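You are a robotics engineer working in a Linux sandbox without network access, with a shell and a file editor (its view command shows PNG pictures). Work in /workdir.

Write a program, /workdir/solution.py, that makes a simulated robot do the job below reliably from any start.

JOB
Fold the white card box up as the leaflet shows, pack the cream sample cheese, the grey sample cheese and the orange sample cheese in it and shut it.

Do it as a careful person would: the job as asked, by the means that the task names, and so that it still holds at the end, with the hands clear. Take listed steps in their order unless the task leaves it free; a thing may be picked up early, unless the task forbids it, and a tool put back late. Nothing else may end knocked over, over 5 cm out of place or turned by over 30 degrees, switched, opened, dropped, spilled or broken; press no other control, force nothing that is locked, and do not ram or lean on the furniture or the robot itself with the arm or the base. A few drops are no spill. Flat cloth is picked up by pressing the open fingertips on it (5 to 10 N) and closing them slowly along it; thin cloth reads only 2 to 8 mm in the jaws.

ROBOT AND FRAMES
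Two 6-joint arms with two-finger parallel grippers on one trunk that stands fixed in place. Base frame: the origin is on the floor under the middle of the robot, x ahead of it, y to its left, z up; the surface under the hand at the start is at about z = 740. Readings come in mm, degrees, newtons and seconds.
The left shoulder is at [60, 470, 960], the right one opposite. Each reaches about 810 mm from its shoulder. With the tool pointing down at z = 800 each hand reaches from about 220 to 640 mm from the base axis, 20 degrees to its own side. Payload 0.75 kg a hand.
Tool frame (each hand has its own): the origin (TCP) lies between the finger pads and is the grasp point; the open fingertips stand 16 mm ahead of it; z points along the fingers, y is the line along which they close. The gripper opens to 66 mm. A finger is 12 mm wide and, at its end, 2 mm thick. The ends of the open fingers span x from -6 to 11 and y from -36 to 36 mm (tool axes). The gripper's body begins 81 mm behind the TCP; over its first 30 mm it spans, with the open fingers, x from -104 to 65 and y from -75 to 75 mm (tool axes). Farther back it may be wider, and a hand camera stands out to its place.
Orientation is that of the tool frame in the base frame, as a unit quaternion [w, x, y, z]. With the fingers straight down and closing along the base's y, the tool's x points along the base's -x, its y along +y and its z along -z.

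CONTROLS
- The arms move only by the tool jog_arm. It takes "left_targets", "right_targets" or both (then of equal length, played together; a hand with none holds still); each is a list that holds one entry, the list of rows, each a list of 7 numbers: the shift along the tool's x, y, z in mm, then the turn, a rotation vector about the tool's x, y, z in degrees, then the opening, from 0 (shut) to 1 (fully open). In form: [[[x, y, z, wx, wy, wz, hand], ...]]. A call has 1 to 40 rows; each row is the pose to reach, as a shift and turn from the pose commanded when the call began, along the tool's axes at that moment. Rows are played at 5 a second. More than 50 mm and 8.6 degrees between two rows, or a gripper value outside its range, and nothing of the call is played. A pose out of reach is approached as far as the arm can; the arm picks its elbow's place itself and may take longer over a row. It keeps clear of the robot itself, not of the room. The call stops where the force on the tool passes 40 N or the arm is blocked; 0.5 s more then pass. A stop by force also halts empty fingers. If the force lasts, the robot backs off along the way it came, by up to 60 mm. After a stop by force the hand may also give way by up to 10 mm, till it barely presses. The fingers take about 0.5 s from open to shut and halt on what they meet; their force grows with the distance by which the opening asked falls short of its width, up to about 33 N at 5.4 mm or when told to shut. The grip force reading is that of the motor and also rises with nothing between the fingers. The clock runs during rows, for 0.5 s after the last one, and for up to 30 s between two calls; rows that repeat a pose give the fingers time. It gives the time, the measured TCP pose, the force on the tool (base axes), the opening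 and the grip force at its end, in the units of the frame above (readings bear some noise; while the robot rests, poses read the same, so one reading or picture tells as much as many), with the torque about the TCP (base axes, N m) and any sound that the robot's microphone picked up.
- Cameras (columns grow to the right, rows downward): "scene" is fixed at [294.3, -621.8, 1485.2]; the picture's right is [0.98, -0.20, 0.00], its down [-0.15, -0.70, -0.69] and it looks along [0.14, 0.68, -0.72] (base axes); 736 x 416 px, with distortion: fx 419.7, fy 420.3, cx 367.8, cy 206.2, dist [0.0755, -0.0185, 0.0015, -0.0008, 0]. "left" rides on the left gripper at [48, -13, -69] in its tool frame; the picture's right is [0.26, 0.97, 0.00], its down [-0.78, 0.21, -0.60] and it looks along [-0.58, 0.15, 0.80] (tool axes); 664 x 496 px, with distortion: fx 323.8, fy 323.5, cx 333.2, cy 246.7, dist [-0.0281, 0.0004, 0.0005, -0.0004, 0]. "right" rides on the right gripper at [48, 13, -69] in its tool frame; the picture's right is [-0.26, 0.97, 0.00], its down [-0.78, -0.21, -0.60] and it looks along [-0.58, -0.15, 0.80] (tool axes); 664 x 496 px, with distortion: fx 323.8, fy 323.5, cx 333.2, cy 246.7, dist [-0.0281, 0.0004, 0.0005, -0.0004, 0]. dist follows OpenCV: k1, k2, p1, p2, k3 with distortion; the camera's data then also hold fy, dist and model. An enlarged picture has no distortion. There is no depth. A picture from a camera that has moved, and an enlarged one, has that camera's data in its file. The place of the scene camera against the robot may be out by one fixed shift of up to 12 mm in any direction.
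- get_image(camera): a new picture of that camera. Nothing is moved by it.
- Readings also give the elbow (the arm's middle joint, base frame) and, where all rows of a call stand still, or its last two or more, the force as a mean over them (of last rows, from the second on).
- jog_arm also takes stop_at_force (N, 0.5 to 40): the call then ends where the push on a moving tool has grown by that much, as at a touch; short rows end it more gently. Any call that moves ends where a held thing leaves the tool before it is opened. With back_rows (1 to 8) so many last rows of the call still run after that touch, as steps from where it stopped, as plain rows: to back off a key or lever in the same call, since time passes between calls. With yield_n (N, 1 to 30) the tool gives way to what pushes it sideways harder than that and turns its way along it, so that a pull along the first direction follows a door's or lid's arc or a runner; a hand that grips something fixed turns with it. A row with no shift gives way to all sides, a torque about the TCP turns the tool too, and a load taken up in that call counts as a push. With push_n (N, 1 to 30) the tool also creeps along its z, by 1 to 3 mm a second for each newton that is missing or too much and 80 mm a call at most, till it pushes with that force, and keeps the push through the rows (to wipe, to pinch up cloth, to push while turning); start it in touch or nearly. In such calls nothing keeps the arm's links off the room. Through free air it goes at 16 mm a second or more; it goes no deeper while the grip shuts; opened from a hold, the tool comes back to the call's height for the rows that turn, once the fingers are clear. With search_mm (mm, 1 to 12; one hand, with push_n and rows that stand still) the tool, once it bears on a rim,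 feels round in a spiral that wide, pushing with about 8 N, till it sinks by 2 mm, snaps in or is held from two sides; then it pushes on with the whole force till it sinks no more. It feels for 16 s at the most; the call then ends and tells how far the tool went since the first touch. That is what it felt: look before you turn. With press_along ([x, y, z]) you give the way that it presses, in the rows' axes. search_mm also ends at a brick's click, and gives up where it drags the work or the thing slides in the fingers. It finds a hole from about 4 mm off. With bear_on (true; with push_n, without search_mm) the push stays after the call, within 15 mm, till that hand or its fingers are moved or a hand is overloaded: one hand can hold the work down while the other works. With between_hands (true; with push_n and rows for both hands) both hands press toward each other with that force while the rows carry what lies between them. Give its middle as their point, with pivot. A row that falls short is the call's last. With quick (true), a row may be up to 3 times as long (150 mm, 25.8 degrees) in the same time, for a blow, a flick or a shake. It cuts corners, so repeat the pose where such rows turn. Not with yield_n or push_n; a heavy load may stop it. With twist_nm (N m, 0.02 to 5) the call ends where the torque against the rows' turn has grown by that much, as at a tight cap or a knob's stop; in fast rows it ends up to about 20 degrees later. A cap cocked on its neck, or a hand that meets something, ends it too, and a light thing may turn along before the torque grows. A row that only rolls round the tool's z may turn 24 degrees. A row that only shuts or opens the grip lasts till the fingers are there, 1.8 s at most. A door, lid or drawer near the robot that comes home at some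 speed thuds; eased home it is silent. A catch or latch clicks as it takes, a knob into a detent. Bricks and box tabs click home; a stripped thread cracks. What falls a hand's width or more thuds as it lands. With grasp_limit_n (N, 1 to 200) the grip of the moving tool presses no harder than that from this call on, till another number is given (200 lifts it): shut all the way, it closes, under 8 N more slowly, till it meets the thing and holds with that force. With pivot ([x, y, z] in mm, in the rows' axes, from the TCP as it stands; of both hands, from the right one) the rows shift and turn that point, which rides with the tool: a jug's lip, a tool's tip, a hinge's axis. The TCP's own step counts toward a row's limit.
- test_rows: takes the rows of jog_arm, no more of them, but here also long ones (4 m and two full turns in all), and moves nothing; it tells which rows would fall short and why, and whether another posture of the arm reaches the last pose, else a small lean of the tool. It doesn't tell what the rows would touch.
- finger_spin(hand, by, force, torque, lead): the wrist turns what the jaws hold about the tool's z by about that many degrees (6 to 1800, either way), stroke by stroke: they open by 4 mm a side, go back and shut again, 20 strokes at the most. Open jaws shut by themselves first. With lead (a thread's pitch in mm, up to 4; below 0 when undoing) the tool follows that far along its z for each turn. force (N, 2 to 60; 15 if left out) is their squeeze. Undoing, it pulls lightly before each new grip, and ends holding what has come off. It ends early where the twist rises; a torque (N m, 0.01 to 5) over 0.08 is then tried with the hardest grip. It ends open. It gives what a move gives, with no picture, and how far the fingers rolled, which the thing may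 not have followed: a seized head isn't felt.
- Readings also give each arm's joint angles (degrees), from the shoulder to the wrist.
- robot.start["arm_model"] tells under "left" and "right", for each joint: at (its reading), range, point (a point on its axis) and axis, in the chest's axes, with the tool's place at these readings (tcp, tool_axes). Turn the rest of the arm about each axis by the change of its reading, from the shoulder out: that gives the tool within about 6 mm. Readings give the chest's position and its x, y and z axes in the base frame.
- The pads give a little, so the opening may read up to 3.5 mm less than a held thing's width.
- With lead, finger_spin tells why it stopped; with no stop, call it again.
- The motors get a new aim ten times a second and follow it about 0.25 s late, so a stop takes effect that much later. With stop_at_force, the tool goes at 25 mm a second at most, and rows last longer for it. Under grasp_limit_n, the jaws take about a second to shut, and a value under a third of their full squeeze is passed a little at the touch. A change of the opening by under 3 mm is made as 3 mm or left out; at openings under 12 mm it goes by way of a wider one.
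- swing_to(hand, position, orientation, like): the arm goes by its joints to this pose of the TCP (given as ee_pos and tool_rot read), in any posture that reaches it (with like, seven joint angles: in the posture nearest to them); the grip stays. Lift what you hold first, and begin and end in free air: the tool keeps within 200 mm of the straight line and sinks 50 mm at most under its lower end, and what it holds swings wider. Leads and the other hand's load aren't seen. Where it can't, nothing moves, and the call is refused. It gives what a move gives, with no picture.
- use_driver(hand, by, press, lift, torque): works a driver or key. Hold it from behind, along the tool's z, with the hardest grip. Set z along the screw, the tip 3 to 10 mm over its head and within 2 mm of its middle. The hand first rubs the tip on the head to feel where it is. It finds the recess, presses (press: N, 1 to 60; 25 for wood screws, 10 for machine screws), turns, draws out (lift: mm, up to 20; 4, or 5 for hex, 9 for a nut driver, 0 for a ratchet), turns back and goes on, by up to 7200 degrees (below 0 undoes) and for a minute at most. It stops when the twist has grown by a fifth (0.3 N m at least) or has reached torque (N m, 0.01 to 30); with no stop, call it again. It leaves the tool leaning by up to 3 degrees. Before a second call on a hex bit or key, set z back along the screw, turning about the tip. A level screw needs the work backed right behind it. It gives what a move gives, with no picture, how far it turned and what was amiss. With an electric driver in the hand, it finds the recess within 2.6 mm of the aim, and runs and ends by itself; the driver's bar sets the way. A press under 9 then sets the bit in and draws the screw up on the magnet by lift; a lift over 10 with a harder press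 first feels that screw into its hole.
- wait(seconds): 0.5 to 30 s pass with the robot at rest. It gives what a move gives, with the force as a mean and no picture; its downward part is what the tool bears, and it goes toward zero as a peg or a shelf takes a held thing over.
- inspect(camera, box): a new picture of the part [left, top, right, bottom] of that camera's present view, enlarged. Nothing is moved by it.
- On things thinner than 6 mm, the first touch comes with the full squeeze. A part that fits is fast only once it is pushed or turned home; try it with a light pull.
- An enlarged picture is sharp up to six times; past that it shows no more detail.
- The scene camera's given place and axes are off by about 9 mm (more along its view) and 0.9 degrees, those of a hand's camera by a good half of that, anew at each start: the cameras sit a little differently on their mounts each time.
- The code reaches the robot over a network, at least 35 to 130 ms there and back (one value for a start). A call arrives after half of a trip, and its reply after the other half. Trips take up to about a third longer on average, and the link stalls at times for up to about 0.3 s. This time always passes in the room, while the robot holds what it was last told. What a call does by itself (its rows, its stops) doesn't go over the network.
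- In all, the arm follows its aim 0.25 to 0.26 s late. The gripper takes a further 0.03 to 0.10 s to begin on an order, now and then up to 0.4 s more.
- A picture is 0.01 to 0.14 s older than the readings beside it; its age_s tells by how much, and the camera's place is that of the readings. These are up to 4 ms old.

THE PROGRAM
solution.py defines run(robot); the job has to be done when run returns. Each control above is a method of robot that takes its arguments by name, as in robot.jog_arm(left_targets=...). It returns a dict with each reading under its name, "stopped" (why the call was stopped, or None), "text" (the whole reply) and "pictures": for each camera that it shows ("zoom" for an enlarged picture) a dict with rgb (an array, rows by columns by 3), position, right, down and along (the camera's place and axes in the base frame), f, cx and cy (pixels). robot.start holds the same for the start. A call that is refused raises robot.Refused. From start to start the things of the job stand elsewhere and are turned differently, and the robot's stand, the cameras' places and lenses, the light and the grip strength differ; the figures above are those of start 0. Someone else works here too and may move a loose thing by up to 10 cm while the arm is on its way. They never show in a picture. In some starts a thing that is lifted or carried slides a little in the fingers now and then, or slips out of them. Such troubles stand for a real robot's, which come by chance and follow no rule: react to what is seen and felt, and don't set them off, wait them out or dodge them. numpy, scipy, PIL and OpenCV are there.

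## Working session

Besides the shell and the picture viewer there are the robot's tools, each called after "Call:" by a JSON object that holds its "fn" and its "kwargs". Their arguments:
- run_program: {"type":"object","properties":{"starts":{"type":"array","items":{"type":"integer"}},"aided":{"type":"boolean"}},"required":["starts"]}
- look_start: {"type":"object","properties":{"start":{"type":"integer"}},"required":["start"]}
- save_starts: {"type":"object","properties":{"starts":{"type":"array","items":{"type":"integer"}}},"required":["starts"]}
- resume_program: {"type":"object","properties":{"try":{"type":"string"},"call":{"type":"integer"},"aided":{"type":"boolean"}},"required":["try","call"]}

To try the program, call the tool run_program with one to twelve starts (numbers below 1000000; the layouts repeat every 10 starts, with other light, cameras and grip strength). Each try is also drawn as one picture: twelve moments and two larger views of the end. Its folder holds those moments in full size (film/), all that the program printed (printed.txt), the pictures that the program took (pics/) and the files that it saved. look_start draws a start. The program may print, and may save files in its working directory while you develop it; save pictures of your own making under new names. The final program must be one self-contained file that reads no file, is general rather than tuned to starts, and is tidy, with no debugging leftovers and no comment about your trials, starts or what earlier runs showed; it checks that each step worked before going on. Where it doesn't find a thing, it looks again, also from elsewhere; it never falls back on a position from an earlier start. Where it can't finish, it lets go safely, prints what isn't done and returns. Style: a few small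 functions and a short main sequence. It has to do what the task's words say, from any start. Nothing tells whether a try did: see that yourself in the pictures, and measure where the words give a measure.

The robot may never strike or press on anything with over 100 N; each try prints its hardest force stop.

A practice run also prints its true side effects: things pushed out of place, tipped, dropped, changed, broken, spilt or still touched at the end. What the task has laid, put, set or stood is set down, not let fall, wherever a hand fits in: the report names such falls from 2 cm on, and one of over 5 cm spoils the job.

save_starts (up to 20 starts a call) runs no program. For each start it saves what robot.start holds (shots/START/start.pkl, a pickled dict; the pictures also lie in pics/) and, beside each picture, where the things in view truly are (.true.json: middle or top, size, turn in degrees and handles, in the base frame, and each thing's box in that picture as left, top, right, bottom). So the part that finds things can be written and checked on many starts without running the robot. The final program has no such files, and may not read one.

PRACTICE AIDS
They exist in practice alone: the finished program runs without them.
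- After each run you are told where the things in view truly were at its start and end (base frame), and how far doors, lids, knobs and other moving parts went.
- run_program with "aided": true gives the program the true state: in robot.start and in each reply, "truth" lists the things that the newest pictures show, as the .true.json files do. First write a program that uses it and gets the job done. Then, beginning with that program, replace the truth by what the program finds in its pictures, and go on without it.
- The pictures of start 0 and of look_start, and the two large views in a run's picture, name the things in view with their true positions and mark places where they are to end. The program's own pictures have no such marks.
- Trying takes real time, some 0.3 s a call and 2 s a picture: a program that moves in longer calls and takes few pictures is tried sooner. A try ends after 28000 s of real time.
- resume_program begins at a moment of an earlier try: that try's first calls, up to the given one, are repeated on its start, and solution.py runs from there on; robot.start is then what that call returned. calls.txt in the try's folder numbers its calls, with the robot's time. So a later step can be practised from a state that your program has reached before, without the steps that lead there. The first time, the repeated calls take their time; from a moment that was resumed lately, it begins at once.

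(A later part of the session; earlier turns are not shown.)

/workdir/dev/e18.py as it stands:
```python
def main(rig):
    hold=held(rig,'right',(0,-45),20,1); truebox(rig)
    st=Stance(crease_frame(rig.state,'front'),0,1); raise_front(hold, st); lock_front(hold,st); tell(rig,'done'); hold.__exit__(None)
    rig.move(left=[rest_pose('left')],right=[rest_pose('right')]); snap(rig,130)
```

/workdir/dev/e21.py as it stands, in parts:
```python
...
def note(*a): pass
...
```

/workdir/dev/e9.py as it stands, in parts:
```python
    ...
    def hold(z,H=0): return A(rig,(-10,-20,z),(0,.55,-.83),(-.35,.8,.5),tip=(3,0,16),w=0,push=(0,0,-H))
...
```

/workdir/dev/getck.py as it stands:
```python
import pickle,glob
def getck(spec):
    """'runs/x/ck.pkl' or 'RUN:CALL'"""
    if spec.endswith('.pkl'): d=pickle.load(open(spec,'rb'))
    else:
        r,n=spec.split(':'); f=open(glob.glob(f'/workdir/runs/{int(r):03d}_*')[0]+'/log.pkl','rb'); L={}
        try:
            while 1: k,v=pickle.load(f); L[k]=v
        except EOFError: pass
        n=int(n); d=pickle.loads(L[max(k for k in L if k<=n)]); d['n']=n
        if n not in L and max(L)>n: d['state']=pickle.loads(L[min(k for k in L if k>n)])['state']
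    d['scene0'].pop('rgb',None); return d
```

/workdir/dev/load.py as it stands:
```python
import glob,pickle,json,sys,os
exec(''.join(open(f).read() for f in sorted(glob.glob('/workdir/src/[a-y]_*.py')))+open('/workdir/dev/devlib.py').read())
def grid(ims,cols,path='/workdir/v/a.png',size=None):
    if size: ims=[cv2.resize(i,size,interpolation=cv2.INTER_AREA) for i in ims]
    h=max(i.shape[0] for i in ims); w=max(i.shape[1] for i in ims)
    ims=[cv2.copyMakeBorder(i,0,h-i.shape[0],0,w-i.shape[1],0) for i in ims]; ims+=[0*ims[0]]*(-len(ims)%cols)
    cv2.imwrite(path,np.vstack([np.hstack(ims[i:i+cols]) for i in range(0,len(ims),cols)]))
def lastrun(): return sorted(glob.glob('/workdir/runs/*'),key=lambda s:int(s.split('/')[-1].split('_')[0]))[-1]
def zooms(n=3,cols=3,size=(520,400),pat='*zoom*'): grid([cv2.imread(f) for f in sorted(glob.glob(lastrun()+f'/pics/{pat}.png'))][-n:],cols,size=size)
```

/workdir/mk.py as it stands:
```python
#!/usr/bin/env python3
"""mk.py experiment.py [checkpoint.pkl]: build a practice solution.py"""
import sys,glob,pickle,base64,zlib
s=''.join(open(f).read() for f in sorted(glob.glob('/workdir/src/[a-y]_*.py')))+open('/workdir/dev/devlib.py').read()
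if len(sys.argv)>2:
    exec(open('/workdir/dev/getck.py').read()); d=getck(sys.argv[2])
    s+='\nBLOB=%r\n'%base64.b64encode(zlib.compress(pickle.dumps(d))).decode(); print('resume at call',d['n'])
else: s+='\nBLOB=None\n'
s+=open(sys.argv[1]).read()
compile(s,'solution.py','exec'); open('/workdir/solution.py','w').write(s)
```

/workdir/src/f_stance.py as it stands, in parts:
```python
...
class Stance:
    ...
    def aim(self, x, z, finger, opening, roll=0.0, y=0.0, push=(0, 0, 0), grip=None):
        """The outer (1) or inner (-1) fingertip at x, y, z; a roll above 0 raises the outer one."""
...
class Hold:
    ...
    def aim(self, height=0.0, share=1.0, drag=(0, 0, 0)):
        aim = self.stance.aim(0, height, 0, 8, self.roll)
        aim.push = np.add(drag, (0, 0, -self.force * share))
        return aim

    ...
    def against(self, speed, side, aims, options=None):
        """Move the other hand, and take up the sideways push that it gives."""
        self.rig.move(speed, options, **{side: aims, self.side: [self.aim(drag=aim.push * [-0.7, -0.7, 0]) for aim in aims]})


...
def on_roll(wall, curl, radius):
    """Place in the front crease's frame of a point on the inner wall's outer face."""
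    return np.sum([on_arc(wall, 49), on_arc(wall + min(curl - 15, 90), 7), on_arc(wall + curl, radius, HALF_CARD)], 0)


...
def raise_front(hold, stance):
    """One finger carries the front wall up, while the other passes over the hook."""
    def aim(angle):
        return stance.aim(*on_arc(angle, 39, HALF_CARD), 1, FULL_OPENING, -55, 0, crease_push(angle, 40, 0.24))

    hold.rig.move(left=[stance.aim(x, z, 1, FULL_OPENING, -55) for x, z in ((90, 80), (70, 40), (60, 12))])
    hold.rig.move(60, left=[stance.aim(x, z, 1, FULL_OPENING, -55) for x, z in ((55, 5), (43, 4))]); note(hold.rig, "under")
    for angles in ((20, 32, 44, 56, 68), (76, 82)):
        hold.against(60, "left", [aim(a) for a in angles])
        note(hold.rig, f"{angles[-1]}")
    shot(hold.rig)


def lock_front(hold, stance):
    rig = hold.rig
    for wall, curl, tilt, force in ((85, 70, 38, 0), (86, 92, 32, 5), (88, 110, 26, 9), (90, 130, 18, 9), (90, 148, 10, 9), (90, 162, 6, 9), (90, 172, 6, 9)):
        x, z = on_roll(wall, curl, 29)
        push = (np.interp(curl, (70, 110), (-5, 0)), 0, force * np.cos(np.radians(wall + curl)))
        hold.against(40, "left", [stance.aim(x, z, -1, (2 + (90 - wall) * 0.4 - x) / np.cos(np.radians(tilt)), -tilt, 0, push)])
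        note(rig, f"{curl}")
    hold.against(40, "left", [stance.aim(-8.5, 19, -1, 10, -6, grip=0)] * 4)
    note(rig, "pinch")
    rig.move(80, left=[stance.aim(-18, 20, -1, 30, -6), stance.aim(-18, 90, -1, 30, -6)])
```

```bash
cd /workdir; python3 - <<'EOF'
p='src/f_stance.py'; s=open(p).read()
s=s.replace("for angles in ((20, 32, 44, 56, 68), (76, 82)):","for angles in ((20, 32, 44, 54, 62),):")
a=s.index('    for wall, curl, tilt, force in'); b=s.index('        note(rig, f"{curl}")')
s=s[:a]+'''    for wall, curl, tilt, inward, force in ((62, 82, 50, 4, -1), (62, 100, 44, 3, 2), (64, 116, 38, 2, 8), (72, 114, 35, 1, 10), (80, 114, 30, 0, 9),
                                            (86, 122, 22, 0, 9), (89, 135, 15, 0, 7), (90, 150, 10, 0, 4), (90, 162, 6, 0, 3), (90, 172, 6, 0, 1)):
        x, z = on_roll(wall, curl, 29)
        opening = (2 - x * np.sin(np.radians(wall)) + z * np.cos(np.radians(wall))) / np.sin(np.radians(wall + tilt))
        hold.against(40, "left", [stance.aim(x, z, -1, opening, -tilt, 0, (-inward, 0, -force))])
'''+s[b:]
s=s.replace('note(rig, f"{curl}")','note(rig, f"{wall} {curl}")')
open(p,'w').write(s)
EOF
python3 dev/chk.py dev/e18.py 38:121 | sed 's/|[lr].f. [a-z+,:0-9-]*//g' | grep "=.*=\|FAIL\||";  ./mk.py dev/e18.py 38:121
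```

```text
  under      t=326 ltable=20 lq4=30   
  62         t=328 ltable=28  
  90 150     t=335 hh=29  
  90 162     t=336 hh=23  
  90 172     t=337 hh=25  
  pinch      t=338 hh=26  
done         t=340 hh=27  
resume at call 121
```

Call:
{"fn": "resume_program", "kwargs": {"try": "038_start0", "call": 121, "aided": true}}

```text
start 0: the program ran to its end; ended at 335 s after 10 calls; force stops 1, the hardest at 40 N; side effects: sample pack is still touched; sample pack front is still touched; sample pack inner is still touched; picture: runs/040_start0/film.png
truly, at the start (base frame, mm): white card box middle [449.0, 17.0, 741.0], turned 172.0 degrees; cream sample cheese middle [337.0, 265.0, 759.0], turned 144.0 degrees; white card box inside top [448.0, 15.0, 743.0], turned 172.0 degrees; grey sample cheese middle [674.0, 209.0, 758.0], turned 148.0 degrees; orange sample cheese middle [491.0, 255.0, 757.0], turned -140.0 degrees; white card box right back ear middle [334.0, -74.0, 741.0], turned to 0.0 degrees (shut 90.0, open 0.0); white card box back wall middle [434.0, -89.0, 741.0], turned to -0.0 degrees (shut 90.0, open 0.0); white card box right side middle [348.0, 31.0, 741.0], turned to -0.0 degrees (shut 90.0, open 0.0); white card box right lid wing middle [330.0, -179.0, 741.0], turned to 0.0 degrees (shut 90.0, open 0.0); white card box lid middle [420.0, -189.0, 741.0], turned to 0.0 degrees (shut 90.0, open 0.0); white card box left back ear middle [534.0, -102.0, 741.0], turned to 0.0 degrees (shut 90.0, open 0.0); white card box inner wall middle [471.0, 177.0, 741.0], turned to 0.0 degrees (shut 90.0, open 0.0); white card box right front ear middle [363.0, 137.0, 741.0], turned to -0.0 degrees (shut 90.0, open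 0.0); white card box left lid wing middle [510.0, -204.0, 741.0], turned to 0.0 degrees (shut 90.0, open 0.0); white card box wall top middle [467.0, 149.0, 741.0], turned to -0.0 degrees (shut 90.0, open 0.0); white card box left side middle [549.0, 3.0, 741.0], turned to -0.0 degrees (shut 90.0, open 0.0)
truly, at the end (base frame, mm): white card box middle [403.0, -87.0, 741.0], turned 179.0 degrees; cream sample cheese middle [337.0, 265.0, 759.0], turned 144.0 degrees; white card box inside top [403.0, -88.0, 743.0], turned 179.0 degrees; grey sample cheese middle [674.0, 209.0, 758.0], turned 148.0 degrees; orange sample cheese middle [491.0, 255.0, 757.0], turned -140.0 degrees; white card box wall top middle [404.0, -2.0, 791.0], turned to 85.7 degrees (shut 90.0, open 0.0); white card box inner wall middle [404.0, -30.0, 789.0], turned to 17.9 degrees (shut 90.0, open 0.0); white card box front wall middle [404.0, -2.0, 766.0], turned to 82.9 degrees (shut 90.0, open 0.0); white card box right front ear middle [356.0, -11.0, 766.0], turned to 95.3 degrees (shut 90.0, open 0.0); white card box right back ear middle [353.0, -165.0, 766.0], turned to 87.7 degrees (shut 90.0, open 0.0); white card box left front ear middle [454.0, -24.0, 765.0], turned to 119.9 degrees (shut 90.0, open 0.0); white card box left back ear middle [450.0, -165.0, 765.0], turned to 90.4 degrees (shut 90.0, open 0.0); white card box back wall middle [402.0, -193.0, 742.0], turned to 0.1 degrees (shut 90.0, open 0.0); white card box right side middle [326.0, -86.0, 766.0], turned to 89.1 degrees (shut 90.0, open 0.0); white card box left side middle [479.0, -88.0, 766.0], turned to 91.8 degrees (shut 90.0, open 0.0); white card box lid middle [401.0, -294.0, 742.0], turned to -0.1 degrees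 (shut 90.0, open 0.0)
truly, parts that move: white card box right back ear turns from 90 (shut) to 0 (open) degrees: 0 at the start, 0 to 87.7 on the way, 87.7 at the end; white card box back wall turns from 90 (shut) to 0 (open) degrees: -0 at the start, -0 to 0.3 on the way, 0.1 at the end; white card box right side turns from 90 (shut) to 0 (open) degrees: -0 at the start, -0 to 89.1 on the way, 89.1 at the end; white card box right lid wing turns from 90 (shut) to 0 (open) degrees: 0 at the start, 0 to 0.2 on the way, 0.2 at the end; white card box lid turns from 90 (shut) to 0 (open) degrees: 0 at the start, -0.3 to 0 on the way, -0.1 at the end; white card box left back ear turns from 90 (shut) to 0 (open) degrees: 0 at the start, 0 to 90.5 on the way, 90.4 at the end; white card box inner wall turns from 90 (shut) to 0 (open) degrees: 0 at the start, 0 to 18.8 on the way, 17.9 at the end; white card box right front ear turns from 90 (shut) to 0 (open) degrees: -0 at the start, -0 to 103.7 on the way, 95.3 at the end
[123]   under t=326 box [402 -86 741   0  -1] inner=10 rim=71 front=19 be-=88 fe+=91 be+=90 fe-=92 s-=83 s+=79 |l e[ 1  1 -3] F[-8  7  5] w66 |r e[0 0 0] F[-3 -2 19] w8
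[124]   62 t=328 box [402 -86 741   0  -1] front=61 |r e[ 0  0 -1] F[ -7 -10  18] w8
[125]   62 82 t=329 box [402 -86 741   0  -1] front=71 |l e[-1 -5  5] F[-1  4 -6] w40
[126]   62 100 t=330 box [403 -86 741   0  -1] rim=79 inner=12 front=66 |l e[ 0 -2  4] F[-6 11  6] w40 |r e[ 1  0 -1] F[-2 -6 18] w8
[127]   64 116 t=331 box [403 -86 741   0  -1] rim=76 inner=15 front=76 fe+=104 |l e[ 0 -5  9] F[-6  8 17] w39
[128]   72 114 t=332 box [403 -86 741   0  -1] front=79 fe-=97 fe+=109 |l e[ 0 -3 10] F[-7 10 20] w39 |r e[ 0  0 -1] F[-6 -6 19] w7
[129]   80 114 t=332 box [403 -86 741   0  -1] rim=72 inner=19 front=85 fe-=104 fe+=117 s+=82 |l e[ 1 -2 12] F[-10  10  20] w39
[130]   86 122 t=334 box [403 -86 741   0  -1] rim=84 fe-=98 fe+=122 s-=89 s+=92 |l e[ 1  1 12] F[-14  20  25] w36
FAILED the arm was stopped: stopped in row 2 (left hand): the force on the tool passed its limit at 40 N (the readings are from after the stop); the commanded pose is now the measured one
```

```bash
cd /workdir; ls; ls src dev; wc -l src/*; cat src/f_stance.py
```

```text
cam.py
dev
mk.py
pics
runs
shots
solution.py
src
start0
v
dev:
body.py
chk.py
ck
devlib.py
e1.py
e10.py
e11.py
e12.py
e13.py
e14.py
e15.py
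e16.py
e17.py
e18.py
e19.py
e2.py
e20.py
e21.py
e3.py
e4.py
e5.py
e6.py
e7.py
e8.py
e9.py
getck.py
kin.py
lib0.py
load.py
logs.py
outline_fit.py
t1.py
t10.py
t11.py
t12.py
t2.py
t3.py
t4.py
t5.py
t6.py
t7.py
t8.py
t9.py
vis0.py

src:
a_kin.py
b_box.py
c_vision.py
d_move.py
e_calib.py
f_stance.py
   82 src/a_kin.py
  106 src/b_box.py
  165 src/c_vision.py
  171 src/d_move.py
   65 src/e_calib.py
  231 src/f_stance.py
  820 total


# ---------------------------------------------------------------- holding and folding card

HOLD_FORCE = 16.0
TABLE_FRICTION = 0.3


class Stance:
    """A hand's attitude in a frame: fingers along -z, jaws along x, leaning toward +y by lean degrees."""

    def __init__(self, frame, lean=0.0, facing=1):
        self.frame, self.lean, self.facing = frame, lean, facing

    def aim(self, x, z, finger, opening, roll=0.0, y=0.0, push=(0, 0, 0), grip=None):
        """The outer (1) or inner (-1) fingertip at x, y, z; a roll above 0 raises the outer one."""
        axes = self.frame[:3, :3]
        hand = axes @ (turn(Y, -roll) @ turn(X, self.lean))[:3, :3]
        corner = 2.5 + 8 * np.clip(-self.facing * self.lean / 5, -1, 1)
        return Aim(apply(self.frame, (x, y, z)), -hand[:, 2], self.facing * hand[:, 0],
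                   (corner, self.facing * finger * (opening / 2 + 1), 16), opening if grip is None else grip,
                   axes @ push)


def crease_frame(state, name):
    """Frame on a panel's crease: x along the unfolded panel, z off the inner face of the panel it hangs on."""
    parent, point, axis, _ = PANELS[name]
    frame = motion(point)
    frame[:3, :3] = np.column_stack([np.cross(Z, axis), -axis, Z])
    return panel_poses(state["folds"], box_pose(state))[parent] @ frame


def on_arc(angle, radius, behind=0.0):
    """Place in a crease frame of a point behind the outer face of a panel at this angle."""
    a = np.radians(angle)
    return radius * np.cos(a) + behind * np.sin(a), radius * np.sin(a) - behind * np.cos(a)


def pressing(side, point, force=0.0, drag=(0, 0, 0), lean=15, sway=0, roll=0):
    """Nearly shut fingertips on a point, pressing down."""
    axes = leaning(side, point, lean, sway, roll).pose[:3, :3]
    tip = (2.5 + 8 * np.clip(-axes[2, 0] * 12, -1, 1), 5 * np.clip(-axes[2, 1] * 12, -1, 1), 16)
    return Aim(np.asarray(point, float), axes[:, 2], axes[:, 1], tip, 8, np.add(drag, (0, 0, -force)))


def slide_box(rig, goal, spots, force=10.0):
    """Press both hands on the card and slide it over the table to goal (x, y, yaw)."""
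    start = rig.state["box"]
    end = np.r_[goal[:2], start[2:5], goal[2]]

    def at(side, part, height=0.0):
        return apply(box_pose({"box": start + part * (end - start)}), (*spots[side], HALF_CARD + height))

    rig.move(**{side: [pressing(side, at(side, 0, h)) for h in (90, 15)] for side in SIDES})
    rig.move(50, **{side: [pressing(side, at(side, 0), f) for f in (0, force / 2, force)] for side in SIDES})
    drag = {side: TABLE_FRICTION * force * unit(at(side, 1) - at(side, 0)) for side in SIDES}
    rig.move(70, **{side: [pressing(side, at(side, part), force, drag[side]) for part in (0, 0.25, 0.5, 0.75, 1)]
                    for side in SIDES})
    rig.move(70, **{side: [pressing(side, at(side, 1, h), f) for h, f in ((0, force), (0, force / 2), (0, 0), (15, 0), (90, 0))]
                    for side in SIDES})
    rig.state["box"] = end


class Hold:
    """One hand that pins the card to the table while the other works."""

    def __init__(self, rig, side, spot, lean=35, facing=1, roll=0, force=HOLD_FORCE):
        self.rig, self.side, self.force, self.roll = rig, side, force, roll
        self.stance = Stance(box_pose(rig.state) @ motion((*spot, HALF_CARD)), -OUTWARD[side] * lean, facing)

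    def aim(self, height=0.0, share=1.0, drag=(0, 0, 0)):
        aim = self.stance.aim(0, height, 0, 8, self.roll)
        aim.push = np.add(drag, (0, 0, -self.force * share))
        return aim

    def above(self):
        return self.stance.aim(0, 100, 0, 8, self.roll, 50 * np.sign(self.stance.lean) * -1)

    def __enter__(self):
        self.rig.move(**{self.side: [self.above(), self.aim(10, 0)]})
        self.rig.move(50, **{self.side: [self.aim(0, share) for share in (0, 0.5, 1)]})
        return self

    def __exit__(self, failure, *_):
        if failure is None:
            self.rig.move(150, **{self.side: [self.aim(0, 0.5), self.aim(0, 0), self.aim(8, 0), self.above()]})

    def against(self, speed, side, aims, options=None):
        """Move the other hand, and take up the sideways push that it gives."""
        self.rig.move(speed, options, **{side: aims, self.side: [self.aim(drag=aim.push * [-0.7, -0.7, 0]) for aim in aims]})


def pry_up(hold, side, stance, length, y, force, roll=24):
    """Pin the card beside a crease with one finger, and lift the panel's edge with the other till it stays up."""
    def aim(turned, width, z=HALF_CARD, press=0.0, shove=0.0, grip=None):
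        return stance.aim(pin, z + max(turned, 0) / 20, -1, width, turned, y, shove * inward - press * Z, grip)

    def span(turned):
        return -pin * np.cos(np.radians(turned)) + np.sqrt(length ** 2 - (pin * np.sin(np.radians(turned))) ** 2)

    rig, pin = hold.rig, max(length - 62, -16)
    inward = unit((apply(np.linalg.inv(stance.frame), hold.stance.frame[:3, 3]) - (length, y, 0)) * (1, 1, 0))
    rig.move(**{side: [aim(0, FULL_OPENING, 70)]})
    for level in (-2.3, -2.3, -3, -1.7, -3, -2.3):
        rig.move(options={"grasp_limit_n": 14}, **{side: [aim(level, FULL_OPENING, 14)]})
        rig.move(40, **{side: [aim(level, FULL_OPENING, press=share * force) for share in (0, 0.5, 1)]})
        hold.against(40, side, [aim(level - i / 20, span(0), press=force, shove=2 * i, grip=0) for i in (1, 2, 3)])
        hold.against(60, side, [aim(turned, span(turned), press=force, shove=7, grip=0) for turned in np.arange(1, roll, 3.2)])
        tipnote(rig, "rolled", side, stance)
        width = rig.reading[side + "_gripper_width"]
        held = width > length - 10 and rig.reading[side + "_finger_force"] > 4
        hold.against(80, side, [aim(roll, span(roll), press=force / 2, grip=0), aim(roll, span(roll) + 4),
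                                aim(roll, span(roll) + 4, 14), aim(roll / 2, FULL_OPENING, 45)])
        if held:
            return
    raise Failed("the edge of a panel could not be lifted")


def crease_push(angle, radius, stiffness):
    """The force in a crease frame that holds a panel at this angle."""
    force = stiffness * np.radians(6 + 0.45 * angle) * 1000 / radius
    return -force * np.sin(np.radians(angle)), 0, force * np.cos(np.radians(angle))


class Sweep:
    """A fingertip that gets under the lifted edge of a panel and carries it round its crease."""

    def __init__(self, rig, side, stance, length, y, start, roll=-12, stiffness=0.24, knuckle=0.0):
        self.rig, self.side, self.stance, self.length, self.y = rig, side, stance, length, y
        self.start, self.roll, self.stiffness, self.knuckle = start, roll, stiffness, knuckle

    def aim(self, angle, clear=0.0):
        ramp = np.radians(min(5 - self.roll, 90 - angle))
        overlap = np.interp(angle, (self.start, 60), (self.length * np.sin(np.radians(self.start)) - 1.5, 13))
        x, z = np.sum([on_arc(0.42 * angle, self.knuckle), on_arc(angle, self.length - self.knuckle, HALF_CARD + clear),
                       (-overlap * np.sin(ramp) - np.interp(angle, (self.start, 70), (4, 0)), -overlap * np.cos(ramp))], 0)
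        return self.stance.aim(x, z, 1, np.interp(angle, (40, 100, 125), (62, 26, 13)), self.roll, self.y,
                               crease_push(angle, self.length - 8, self.stiffness * (clear == 0)))

    def beyond(self, height):
        return self.stance.aim(self.length + 10, height, 1, 62, self.roll, self.y)

    def carry(self, hold, top):
        beyond = [self.beyond(height) for height in (60, 20, 1)]
        self.rig.move(options={"grasp_limit_n": 200}, **{self.side: beyond[:2]})
        self.rig.move(50, **{self.side: beyond[2:]})
        hold.against(70, self.side, [self.aim(angle) for angle in np.linspace(self.start, top, 2 + top // 11)])
        note(self.rig, "top")

    def leave(self, top):
        back = [self.aim(angle, 6) for angle in np.linspace(top - 10, top / 2, 5)]
        self.rig.move(120, **{self.side: back + [self.stance.aim(self.length + 5, 85, 1, 26, self.roll, self.y)]})


def fold_ear(hold, side, s, end, lean, facing):
    """Swing an ear in with one finger and pinch it onto its wall, so that it springs back to a right angle."""
    frame = box_pose(hold.rig.state) @ motion((s * 76.5, end * 78.4, 0), (0, 0, 90 - 90 * s))
    stance = Stance(frame, -s * end * lean, facing)

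    def aim(inner, along, z, outer, push=(0, 0), grip=None):
        return stance.aim(inner, z, -1, outer - inner, 0, s * end * along, (push[0], s * end * push[1], 0), grip)

    hold.rig.move(**{side: [aim(33, 50, 75, 41), aim(33, 50, 17, 41)]})
    hold.against(80, side, [aim(20, 50, 18, 38), aim(-5, 45, 20, 34, (-0.8, -0.4)), aim(-25, 30, 23, 32, (-0.7, -1.2))])
    note(hold.rig, "60")
    hold.against(80, side, [aim(-35, 9, 25, 31, (0, -2)), aim(-31, -12, 24, 32, (1.2, -2.2)), aim(-19, -25, 22, 24, (2.4, -1.7))])
    note(hold.rig, "swung")
    hold.against(60, side, [aim(-10, -30, 22, 16), aim(-3, -32, 22, 9)] + [aim(-1, -32, 22, 6)] * 2)
    note(hold.rig, "pinched")
    hold.against(120, side, [aim(-19, -25, 22, 26), aim(-31, -8, 26, 32), aim(-33, 20, 32, 31), aim(-30, 30, 80, 31)])


def on_roll(wall, curl, radius):
    """Place in the front crease's frame of a point on the inner wall's outer face."""
    return np.sum([on_arc(wall, 49), on_arc(wall + min(curl - 15, 90), 7), on_arc(wall + curl, radius, HALF_CARD)], 0)


def curl_front(rig):
    """Fold rim and inner wall back over the front wall while that lies flat, so that they stay as a hook."""
    sweep = Sweep(rig, "left", Stance(crease_frame(rig.state, "rim"), 0, 1), 55, -58, 9, -42, 0.13, 7)
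    down = [sweep.aim(angle) for angle in (135, 148, 160)]
    for aim in down:
        aim.push = aim.push * Z
    rig.move(left=[sweep.beyond(60)])
    with Hold(rig, "right", (0, 89), 35, 1, force=13) as hold:
        note(rig, "pinned")
        sweep.carry(hold, 135); shot(rig)
        hold.against(60, "left", down[:1])
    note(rig, "free")
    rig.move(60, left=down); note(rig, "flat")
    rig.robot.wait(seconds=10)
    sweep.leave(160)


def lift_hook(hold, stance):
    """Take the upright hook between the fingers and lift the front wall off the table with it."""
    def aim(wall, opening, height=24, lift=0.0, grip=None):
        x, z = np.add(on_arc(wall, 49), on_arc(90 + wall / 2, height))
        return stance.aim(x + 1, z, 0, opening, wall / 2, 0, (0, 0, lift), grip)

    hold.rig.move(left=[aim(0, 56, 90), aim(0, 56)])
    hold.rig.move(left=[aim(0, 0)] * 3); note(hold.rig, "grasped")
    hold.against(60, "left", [aim(wall, 0, lift=4) for wall in (5, 15, 27, 40)]); note(hold.rig, "lifted"); shot(hold.rig)
    hold.rig.robot.wait(seconds=4)
    hold.against(80, "left", [aim(28, 0), aim(18, 0), aim(16, 50), aim(12, 50, 80)]); note(hold.rig, "let go")


def raise_front(hold, stance):
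    """One finger carries the front wall up, while the other passes over the hook."""
    def aim(angle):
        return stance.aim(*on_arc(angle, 39, HALF_CARD), 1, FULL_OPENING, -55, 0, crease_push(angle, 40, 0.24))

    hold.rig.move(left=[stance.aim(x, z, 1, FULL_OPENING, -55) for x, z in ((90, 80), (70, 40), (60, 12))])
    hold.rig.move(60, left=[stance.aim(x, z, 1, FULL_OPENING, -55) for x, z in ((55, 5), (43, 4))]); note(hold.rig, "under")
    for angles in ((20, 32, 44, 54, 62),):
        hold.against(60, "left", [aim(a) for a in angles])
        note(hold.rig, f"{angles[-1]}")
    shot(hold.rig)


def lock_front(hold, stance):
    rig = hold.rig
    for wall, curl, tilt, inward, force in ((62, 82, 50, 4, -1), (62, 100, 44, 3, 2), (64, 116, 38, 2, 8), (72, 114, 35, 1, 10), (80, 114, 30, 0, 9),
                                            (86, 122, 22, 0, 9), (89, 135, 15, 0, 7), (90, 150, 10, 0, 4), (90, 162, 6, 0, 3), (90, 172, 6, 0, 1)):
        x, z = on_roll(wall, curl, 29)
        opening = (2 - x * np.sin(np.radians(wall)) + z * np.cos(np.radians(wall))) / np.sin(np.radians(wall + tilt))
        hold.against(40, "left", [stance.aim(x, z, -1, opening, -tilt, 0, (-inward, 0, -force))])
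        note(rig, f"{wall} {curl}")
    hold.against(40, "left", [stance.aim(-8.5, 19, -1, 10, -6, grip=0)] * 4)
    note(rig, "pinch")
    rig.move(80, left=[stance.aim(-18, 20, -1, 30, -6), stance.aim(-18, 90, -1, 30, -6)])
```

```bash
cd /workdir; cat src/d_move.py; cat dev/e18.py; cat mk.py
```

```text
# ---------------------------------------------------------------- moving the hands

FULL_OPENING = 66.0
STICTION = np.array([0.25, 0.9, 0.55, 0.25, 0.27, 0.5])  # degrees by which each joint trails its aim
SAG = np.array([0, 1.25, 0.35, 0, 0.2, 0])  # degrees by which each joint hangs below its aim
STIFFNESS = np.array([60, 290, 250, 20, 40, 12])  # N m per radian


class Aim:
    """A tool pose given by where a point of the tool goes, with an opening and a force to exert there."""

    def __init__(self, point, pointing, closing, tip=(3, 0, 16), opening=None, push=(0, 0, 0)):
        z = unit(pointing)
        y = unit(closing - z * (z @ closing))
        self.pose = np.eye(4)
        self.pose[:3, :3] = np.column_stack([np.cross(y, z), y, z])
        self.pose[:3, 3] = point - self.pose[:3, :3] @ tip
        self.tip, self.opening, self.push = tip, opening, push


def between(a, b, t):
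    step = shift_and_turn(np.linalg.inv(a) @ b) * t
    return a @ motion(step[:3], step[3:])


class Hand:
    """One arm: where it was last aimed, and which way its joints' friction is loaded."""

    def __init__(self, side):
        self.side = side
        self.command = None
        self.row = np.r_[np.zeros(6), FULL_OPENING, np.zeros(6)]  # joint angles, opening, joint preload
        self.lag = np.zeros(6)

    def restart(self, command, q):
        self.command, self.row, self.lag = command, np.r_[q, self.row[6], np.zeros(6)], np.zeros(6)


class Rig:
    """The robot, with what it has learned about itself and the box."""

    def __init__(self, robot):
        self.robot, self.reading = robot, robot.start
        self.state = first_state()
        self.hands = {side: Hand(side) for side in SIDES}

    def joints(self, side):
        return np.delete(self.reading[side + "_joint angles"], 2)

    def read_pose(self, side):
        w, x, y, z = self.reading[side + "_tool_rot"]
        return motion(self.reading[side + "_ee_pos"], Rotation.from_quat([x, y, z, w]).as_rotvec(degrees=True))

    def pose(self, side):
        """Where the tool truly is."""
        return arm_error(self.state, side, self.joints(side)) @ self.read_pose(side)

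    def goal(self, side):
        """Where the tool is meant to be."""
        error = self.state[side + " arm"]
        return motion(error[6:]) @ forward(side, self.hands[side].row[:6] + error[:6])

    def solve(self, side, pose):
        """Joint readings at which the tool is truly at this pose, or None."""
        error = self.state[side + " arm"]
        q = inverse(side, motion(-error[6:]) @ pose)
        return None if q is None else q - error[:6]

    def swing(self, side, pose):
        """Go to a pose by the joints; after this the commanded pose is known exactly."""
        x, y, z, w = Rotation.from_matrix(pose[:3, :3]).as_quat()
        hand, q = self.hands[side], inverse(side, pose)
        self.reading = self.robot.swing_to(hand=side, position=pose[:3, 3].tolist(), orientation=[w, x, y, z],
                                           like=np.insert(q, 2, 0).tolist())
        hand.restart(pose, q)

    def plan(self, side, aims, speed):
        """Rows of joint angles, opening and joint preload, in one list per aim."""
        row, pose, legs = self.hands[side].row, self.goal(side), []
        for aim in aims:
            q = self.solve(side, aim.pose)
            if q is None:
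                raise Failed(f"the {side} hand cannot reach {aim.pose[:3, 3].round()}")
            torque = jacobian(side, q, aim.tip)[:3].T @ aim.push / 1000
            end = np.r_[q, row[6] if aim.opening is None else aim.opening, np.degrees(torque / STIFFNESS)]
            step = shift_and_turn(np.linalg.inv(pose) @ aim.pose)
            count = int(1 + max(np.linalg.norm(step[:3]) * 5 / speed,
                                max(np.linalg.norm(step[3:]) / 6.5, abs(q - row[:6]).max() / 10) / max(speed / 200, 1)))
            leg = np.linspace(row, end, count + 1)
            for i in range(1, count):
                straight = self.solve(side, between(pose, aim.pose, i / count))
                leg[i, :6] = np.nan if straight is None else straight
            if not abs(np.diff(leg[:, :6], axis=0)).max() < 25:
                leg = np.linspace(row, end, 2 * count + 1)
            legs.append(leg)
            row, pose = end, aim.pose
        return legs

    def move(self, speed=200, options=None, **paths):
        """Take one or both hands through their aims, in step with each other."""
        legs = {side: self.plan(side, path, speed) for side, path in paths.items()}
        tracks = {side: [self.hands[side].row] for side in legs}
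        for i in range(max(map(len, legs.values()))):
            count = max(len(leg[i]) - 1 for leg in legs.values() if i < len(leg))
            for side, track in tracks.items():
                leg = legs[side][i] if i < len(legs[side]) else np.array([track[-1]] * 2)
                at = np.arange(1, count + 1) / count * (len(leg) - 1)
                track += list(np.array([np.interp(at, range(len(leg)), column) for column in leg.T]).T)
        self.play({side: self.commands(side, track[1:]) for side, track in tracks.items()}, **(options or {}))

    def commands(self, side, track):
        """Commanded poses that lead each joint by its friction, sag and preload, so that it follows the track."""
        hand, commands = self.hands[side], []
        for row in track:
            hand.lag = np.clip(hand.lag + (row[:6] - hand.row[:6]) * 2, -STICTION, STICTION)
            hand.row = row
            commands.append((forward(side, row[:6] + row[7:] + hand.lag - SAG), row[6] / FULL_OPENING))
        return commands

    def play(self, aims, **options):
        aims = self.in_short_rows(aims, 3 if options.get("quick") else 1)
        for first in range(0, len(next(iter(aims.values()))), 40):
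            rows = {}
            for side, poses in aims.items():
                back = np.linalg.inv(self.hands[side].command)
                rows[side + "_targets"] = [[[*shift_and_turn(back @ pose).tolist(), float(np.clip(opening, 0, 1))]
                                            for pose, opening in poses[first:first + 40]]]
                self.hands[side].command = poses[first:first + 40][-1][0]
            self.reading = self.robot.jog_arm(**rows, **options)
            if self.reading["stopped"] or "out of reach" in self.reading["text"]:
                for side in SIDES:
                    self.hands[side].restart(forward(side, self.joints(side) - SAG), self.joints(side))
                raise Failed(f"the arm was stopped: {self.reading['stopped'] or self.reading['text'][-250:]}")

    def rise(self, side, height):
        """Lift a hand straight up, and learn its commanded pose anew."""
        q = self.solve(side, motion(height * Z) @ self.pose(side))
        self.play({side: self.commands(side, np.linspace(self.hands[side].row, np.r_[q, self.hands[side].row[6], np.zeros(6)], 6))})
        self.swing(side, forward(side, q - SAG))

    def in_short_rows(self, aims, stretch):
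        """Split rows that are longer than a call allows."""
        short, last = {side: [] for side in aims}, {side: self.hands[side].command for side in aims}
        for row in zip(*aims.values()):
            steps = [shift_and_turn(np.linalg.inv(last[side]) @ pose) for side, (pose, _) in zip(aims, row)]
            count = int(1 + max(max(np.linalg.norm(s[:3]) / 48, np.linalg.norm(s[3:]) / 8.3) for s in steps) / stretch)
            for side, (pose, opening) in zip(aims, row):
                short[side] += [(between(last[side], pose, (i + 1) / count), opening) for i in range(count)]
                last[side] = pose
        return short

    def view(self, name, part=None):
        """A new picture of a camera, or an enlarged part of it."""
        if part is None:
            picture = self.robot.get_image(camera=name)["pictures"][name]
        else:
            picture = self.robot.inspect(camera=name, box=part)["pictures"]["zoom"]
        return View(name, picture, self.joints(name) if name in SIDES else None)

    def scene_view(self, middle, radius):
        """The scene camera's enlarged picture of what lies within radius mm of a point."""
        whole = View("scene", self.robot.start["pictures"]["scene"])
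        ring = [middle + radius * np.array([np.cos(a), np.sin(a), 0]) for a in np.arange(0, 6.3, 0.5)]
        pixels, size = whole.project(self.state, np.array(ring)), whole.rgb.shape[1::-1]
        low, high = np.clip(pixels.min(0), 0, np.subtract(size, 20)), np.clip(pixels.max(0), 20, size)
        return self.scene_part(low, high)

    def scene_part(self, low, high):
        return self.view("scene", [int(v) for v in (*low, *high)])

def main(rig):
    hold=held(rig,'right',(0,-45),20,1); truebox(rig)
    st=Stance(crease_frame(rig.state,'front'),0,1); raise_front(hold, st); lock_front(hold,st); tell(rig,'done'); hold.__exit__(None)
    rig.move(left=[rest_pose('left')],right=[rest_pose('right')]); snap(rig,130)
#!/usr/bin/env python3
"""mk.py experiment.py [checkpoint.pkl]: build a practice solution.py"""
import sys,glob,pickle,base64,zlib
s=''.join(open(f).read() for f in sorted(glob.glob('/workdir/src/[a-y]_*.py')))+open('/workdir/dev/devlib.py').read()
if len(sys.argv)>2:
    exec(open('/workdir/dev/getck.py').read()); d=getck(sys.argv[2])
    s+='\nBLOB=%r\n'%base64.b64encode(zlib.compress(pickle.dumps(d))).decode(); print('resume at call',d['n'])
else: s+='\nBLOB=None\n'
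s+=open(sys.argv[1]).read()
compile(s,'solution.py','exec'); open('/workdir/solution.py','w').write(s)
```

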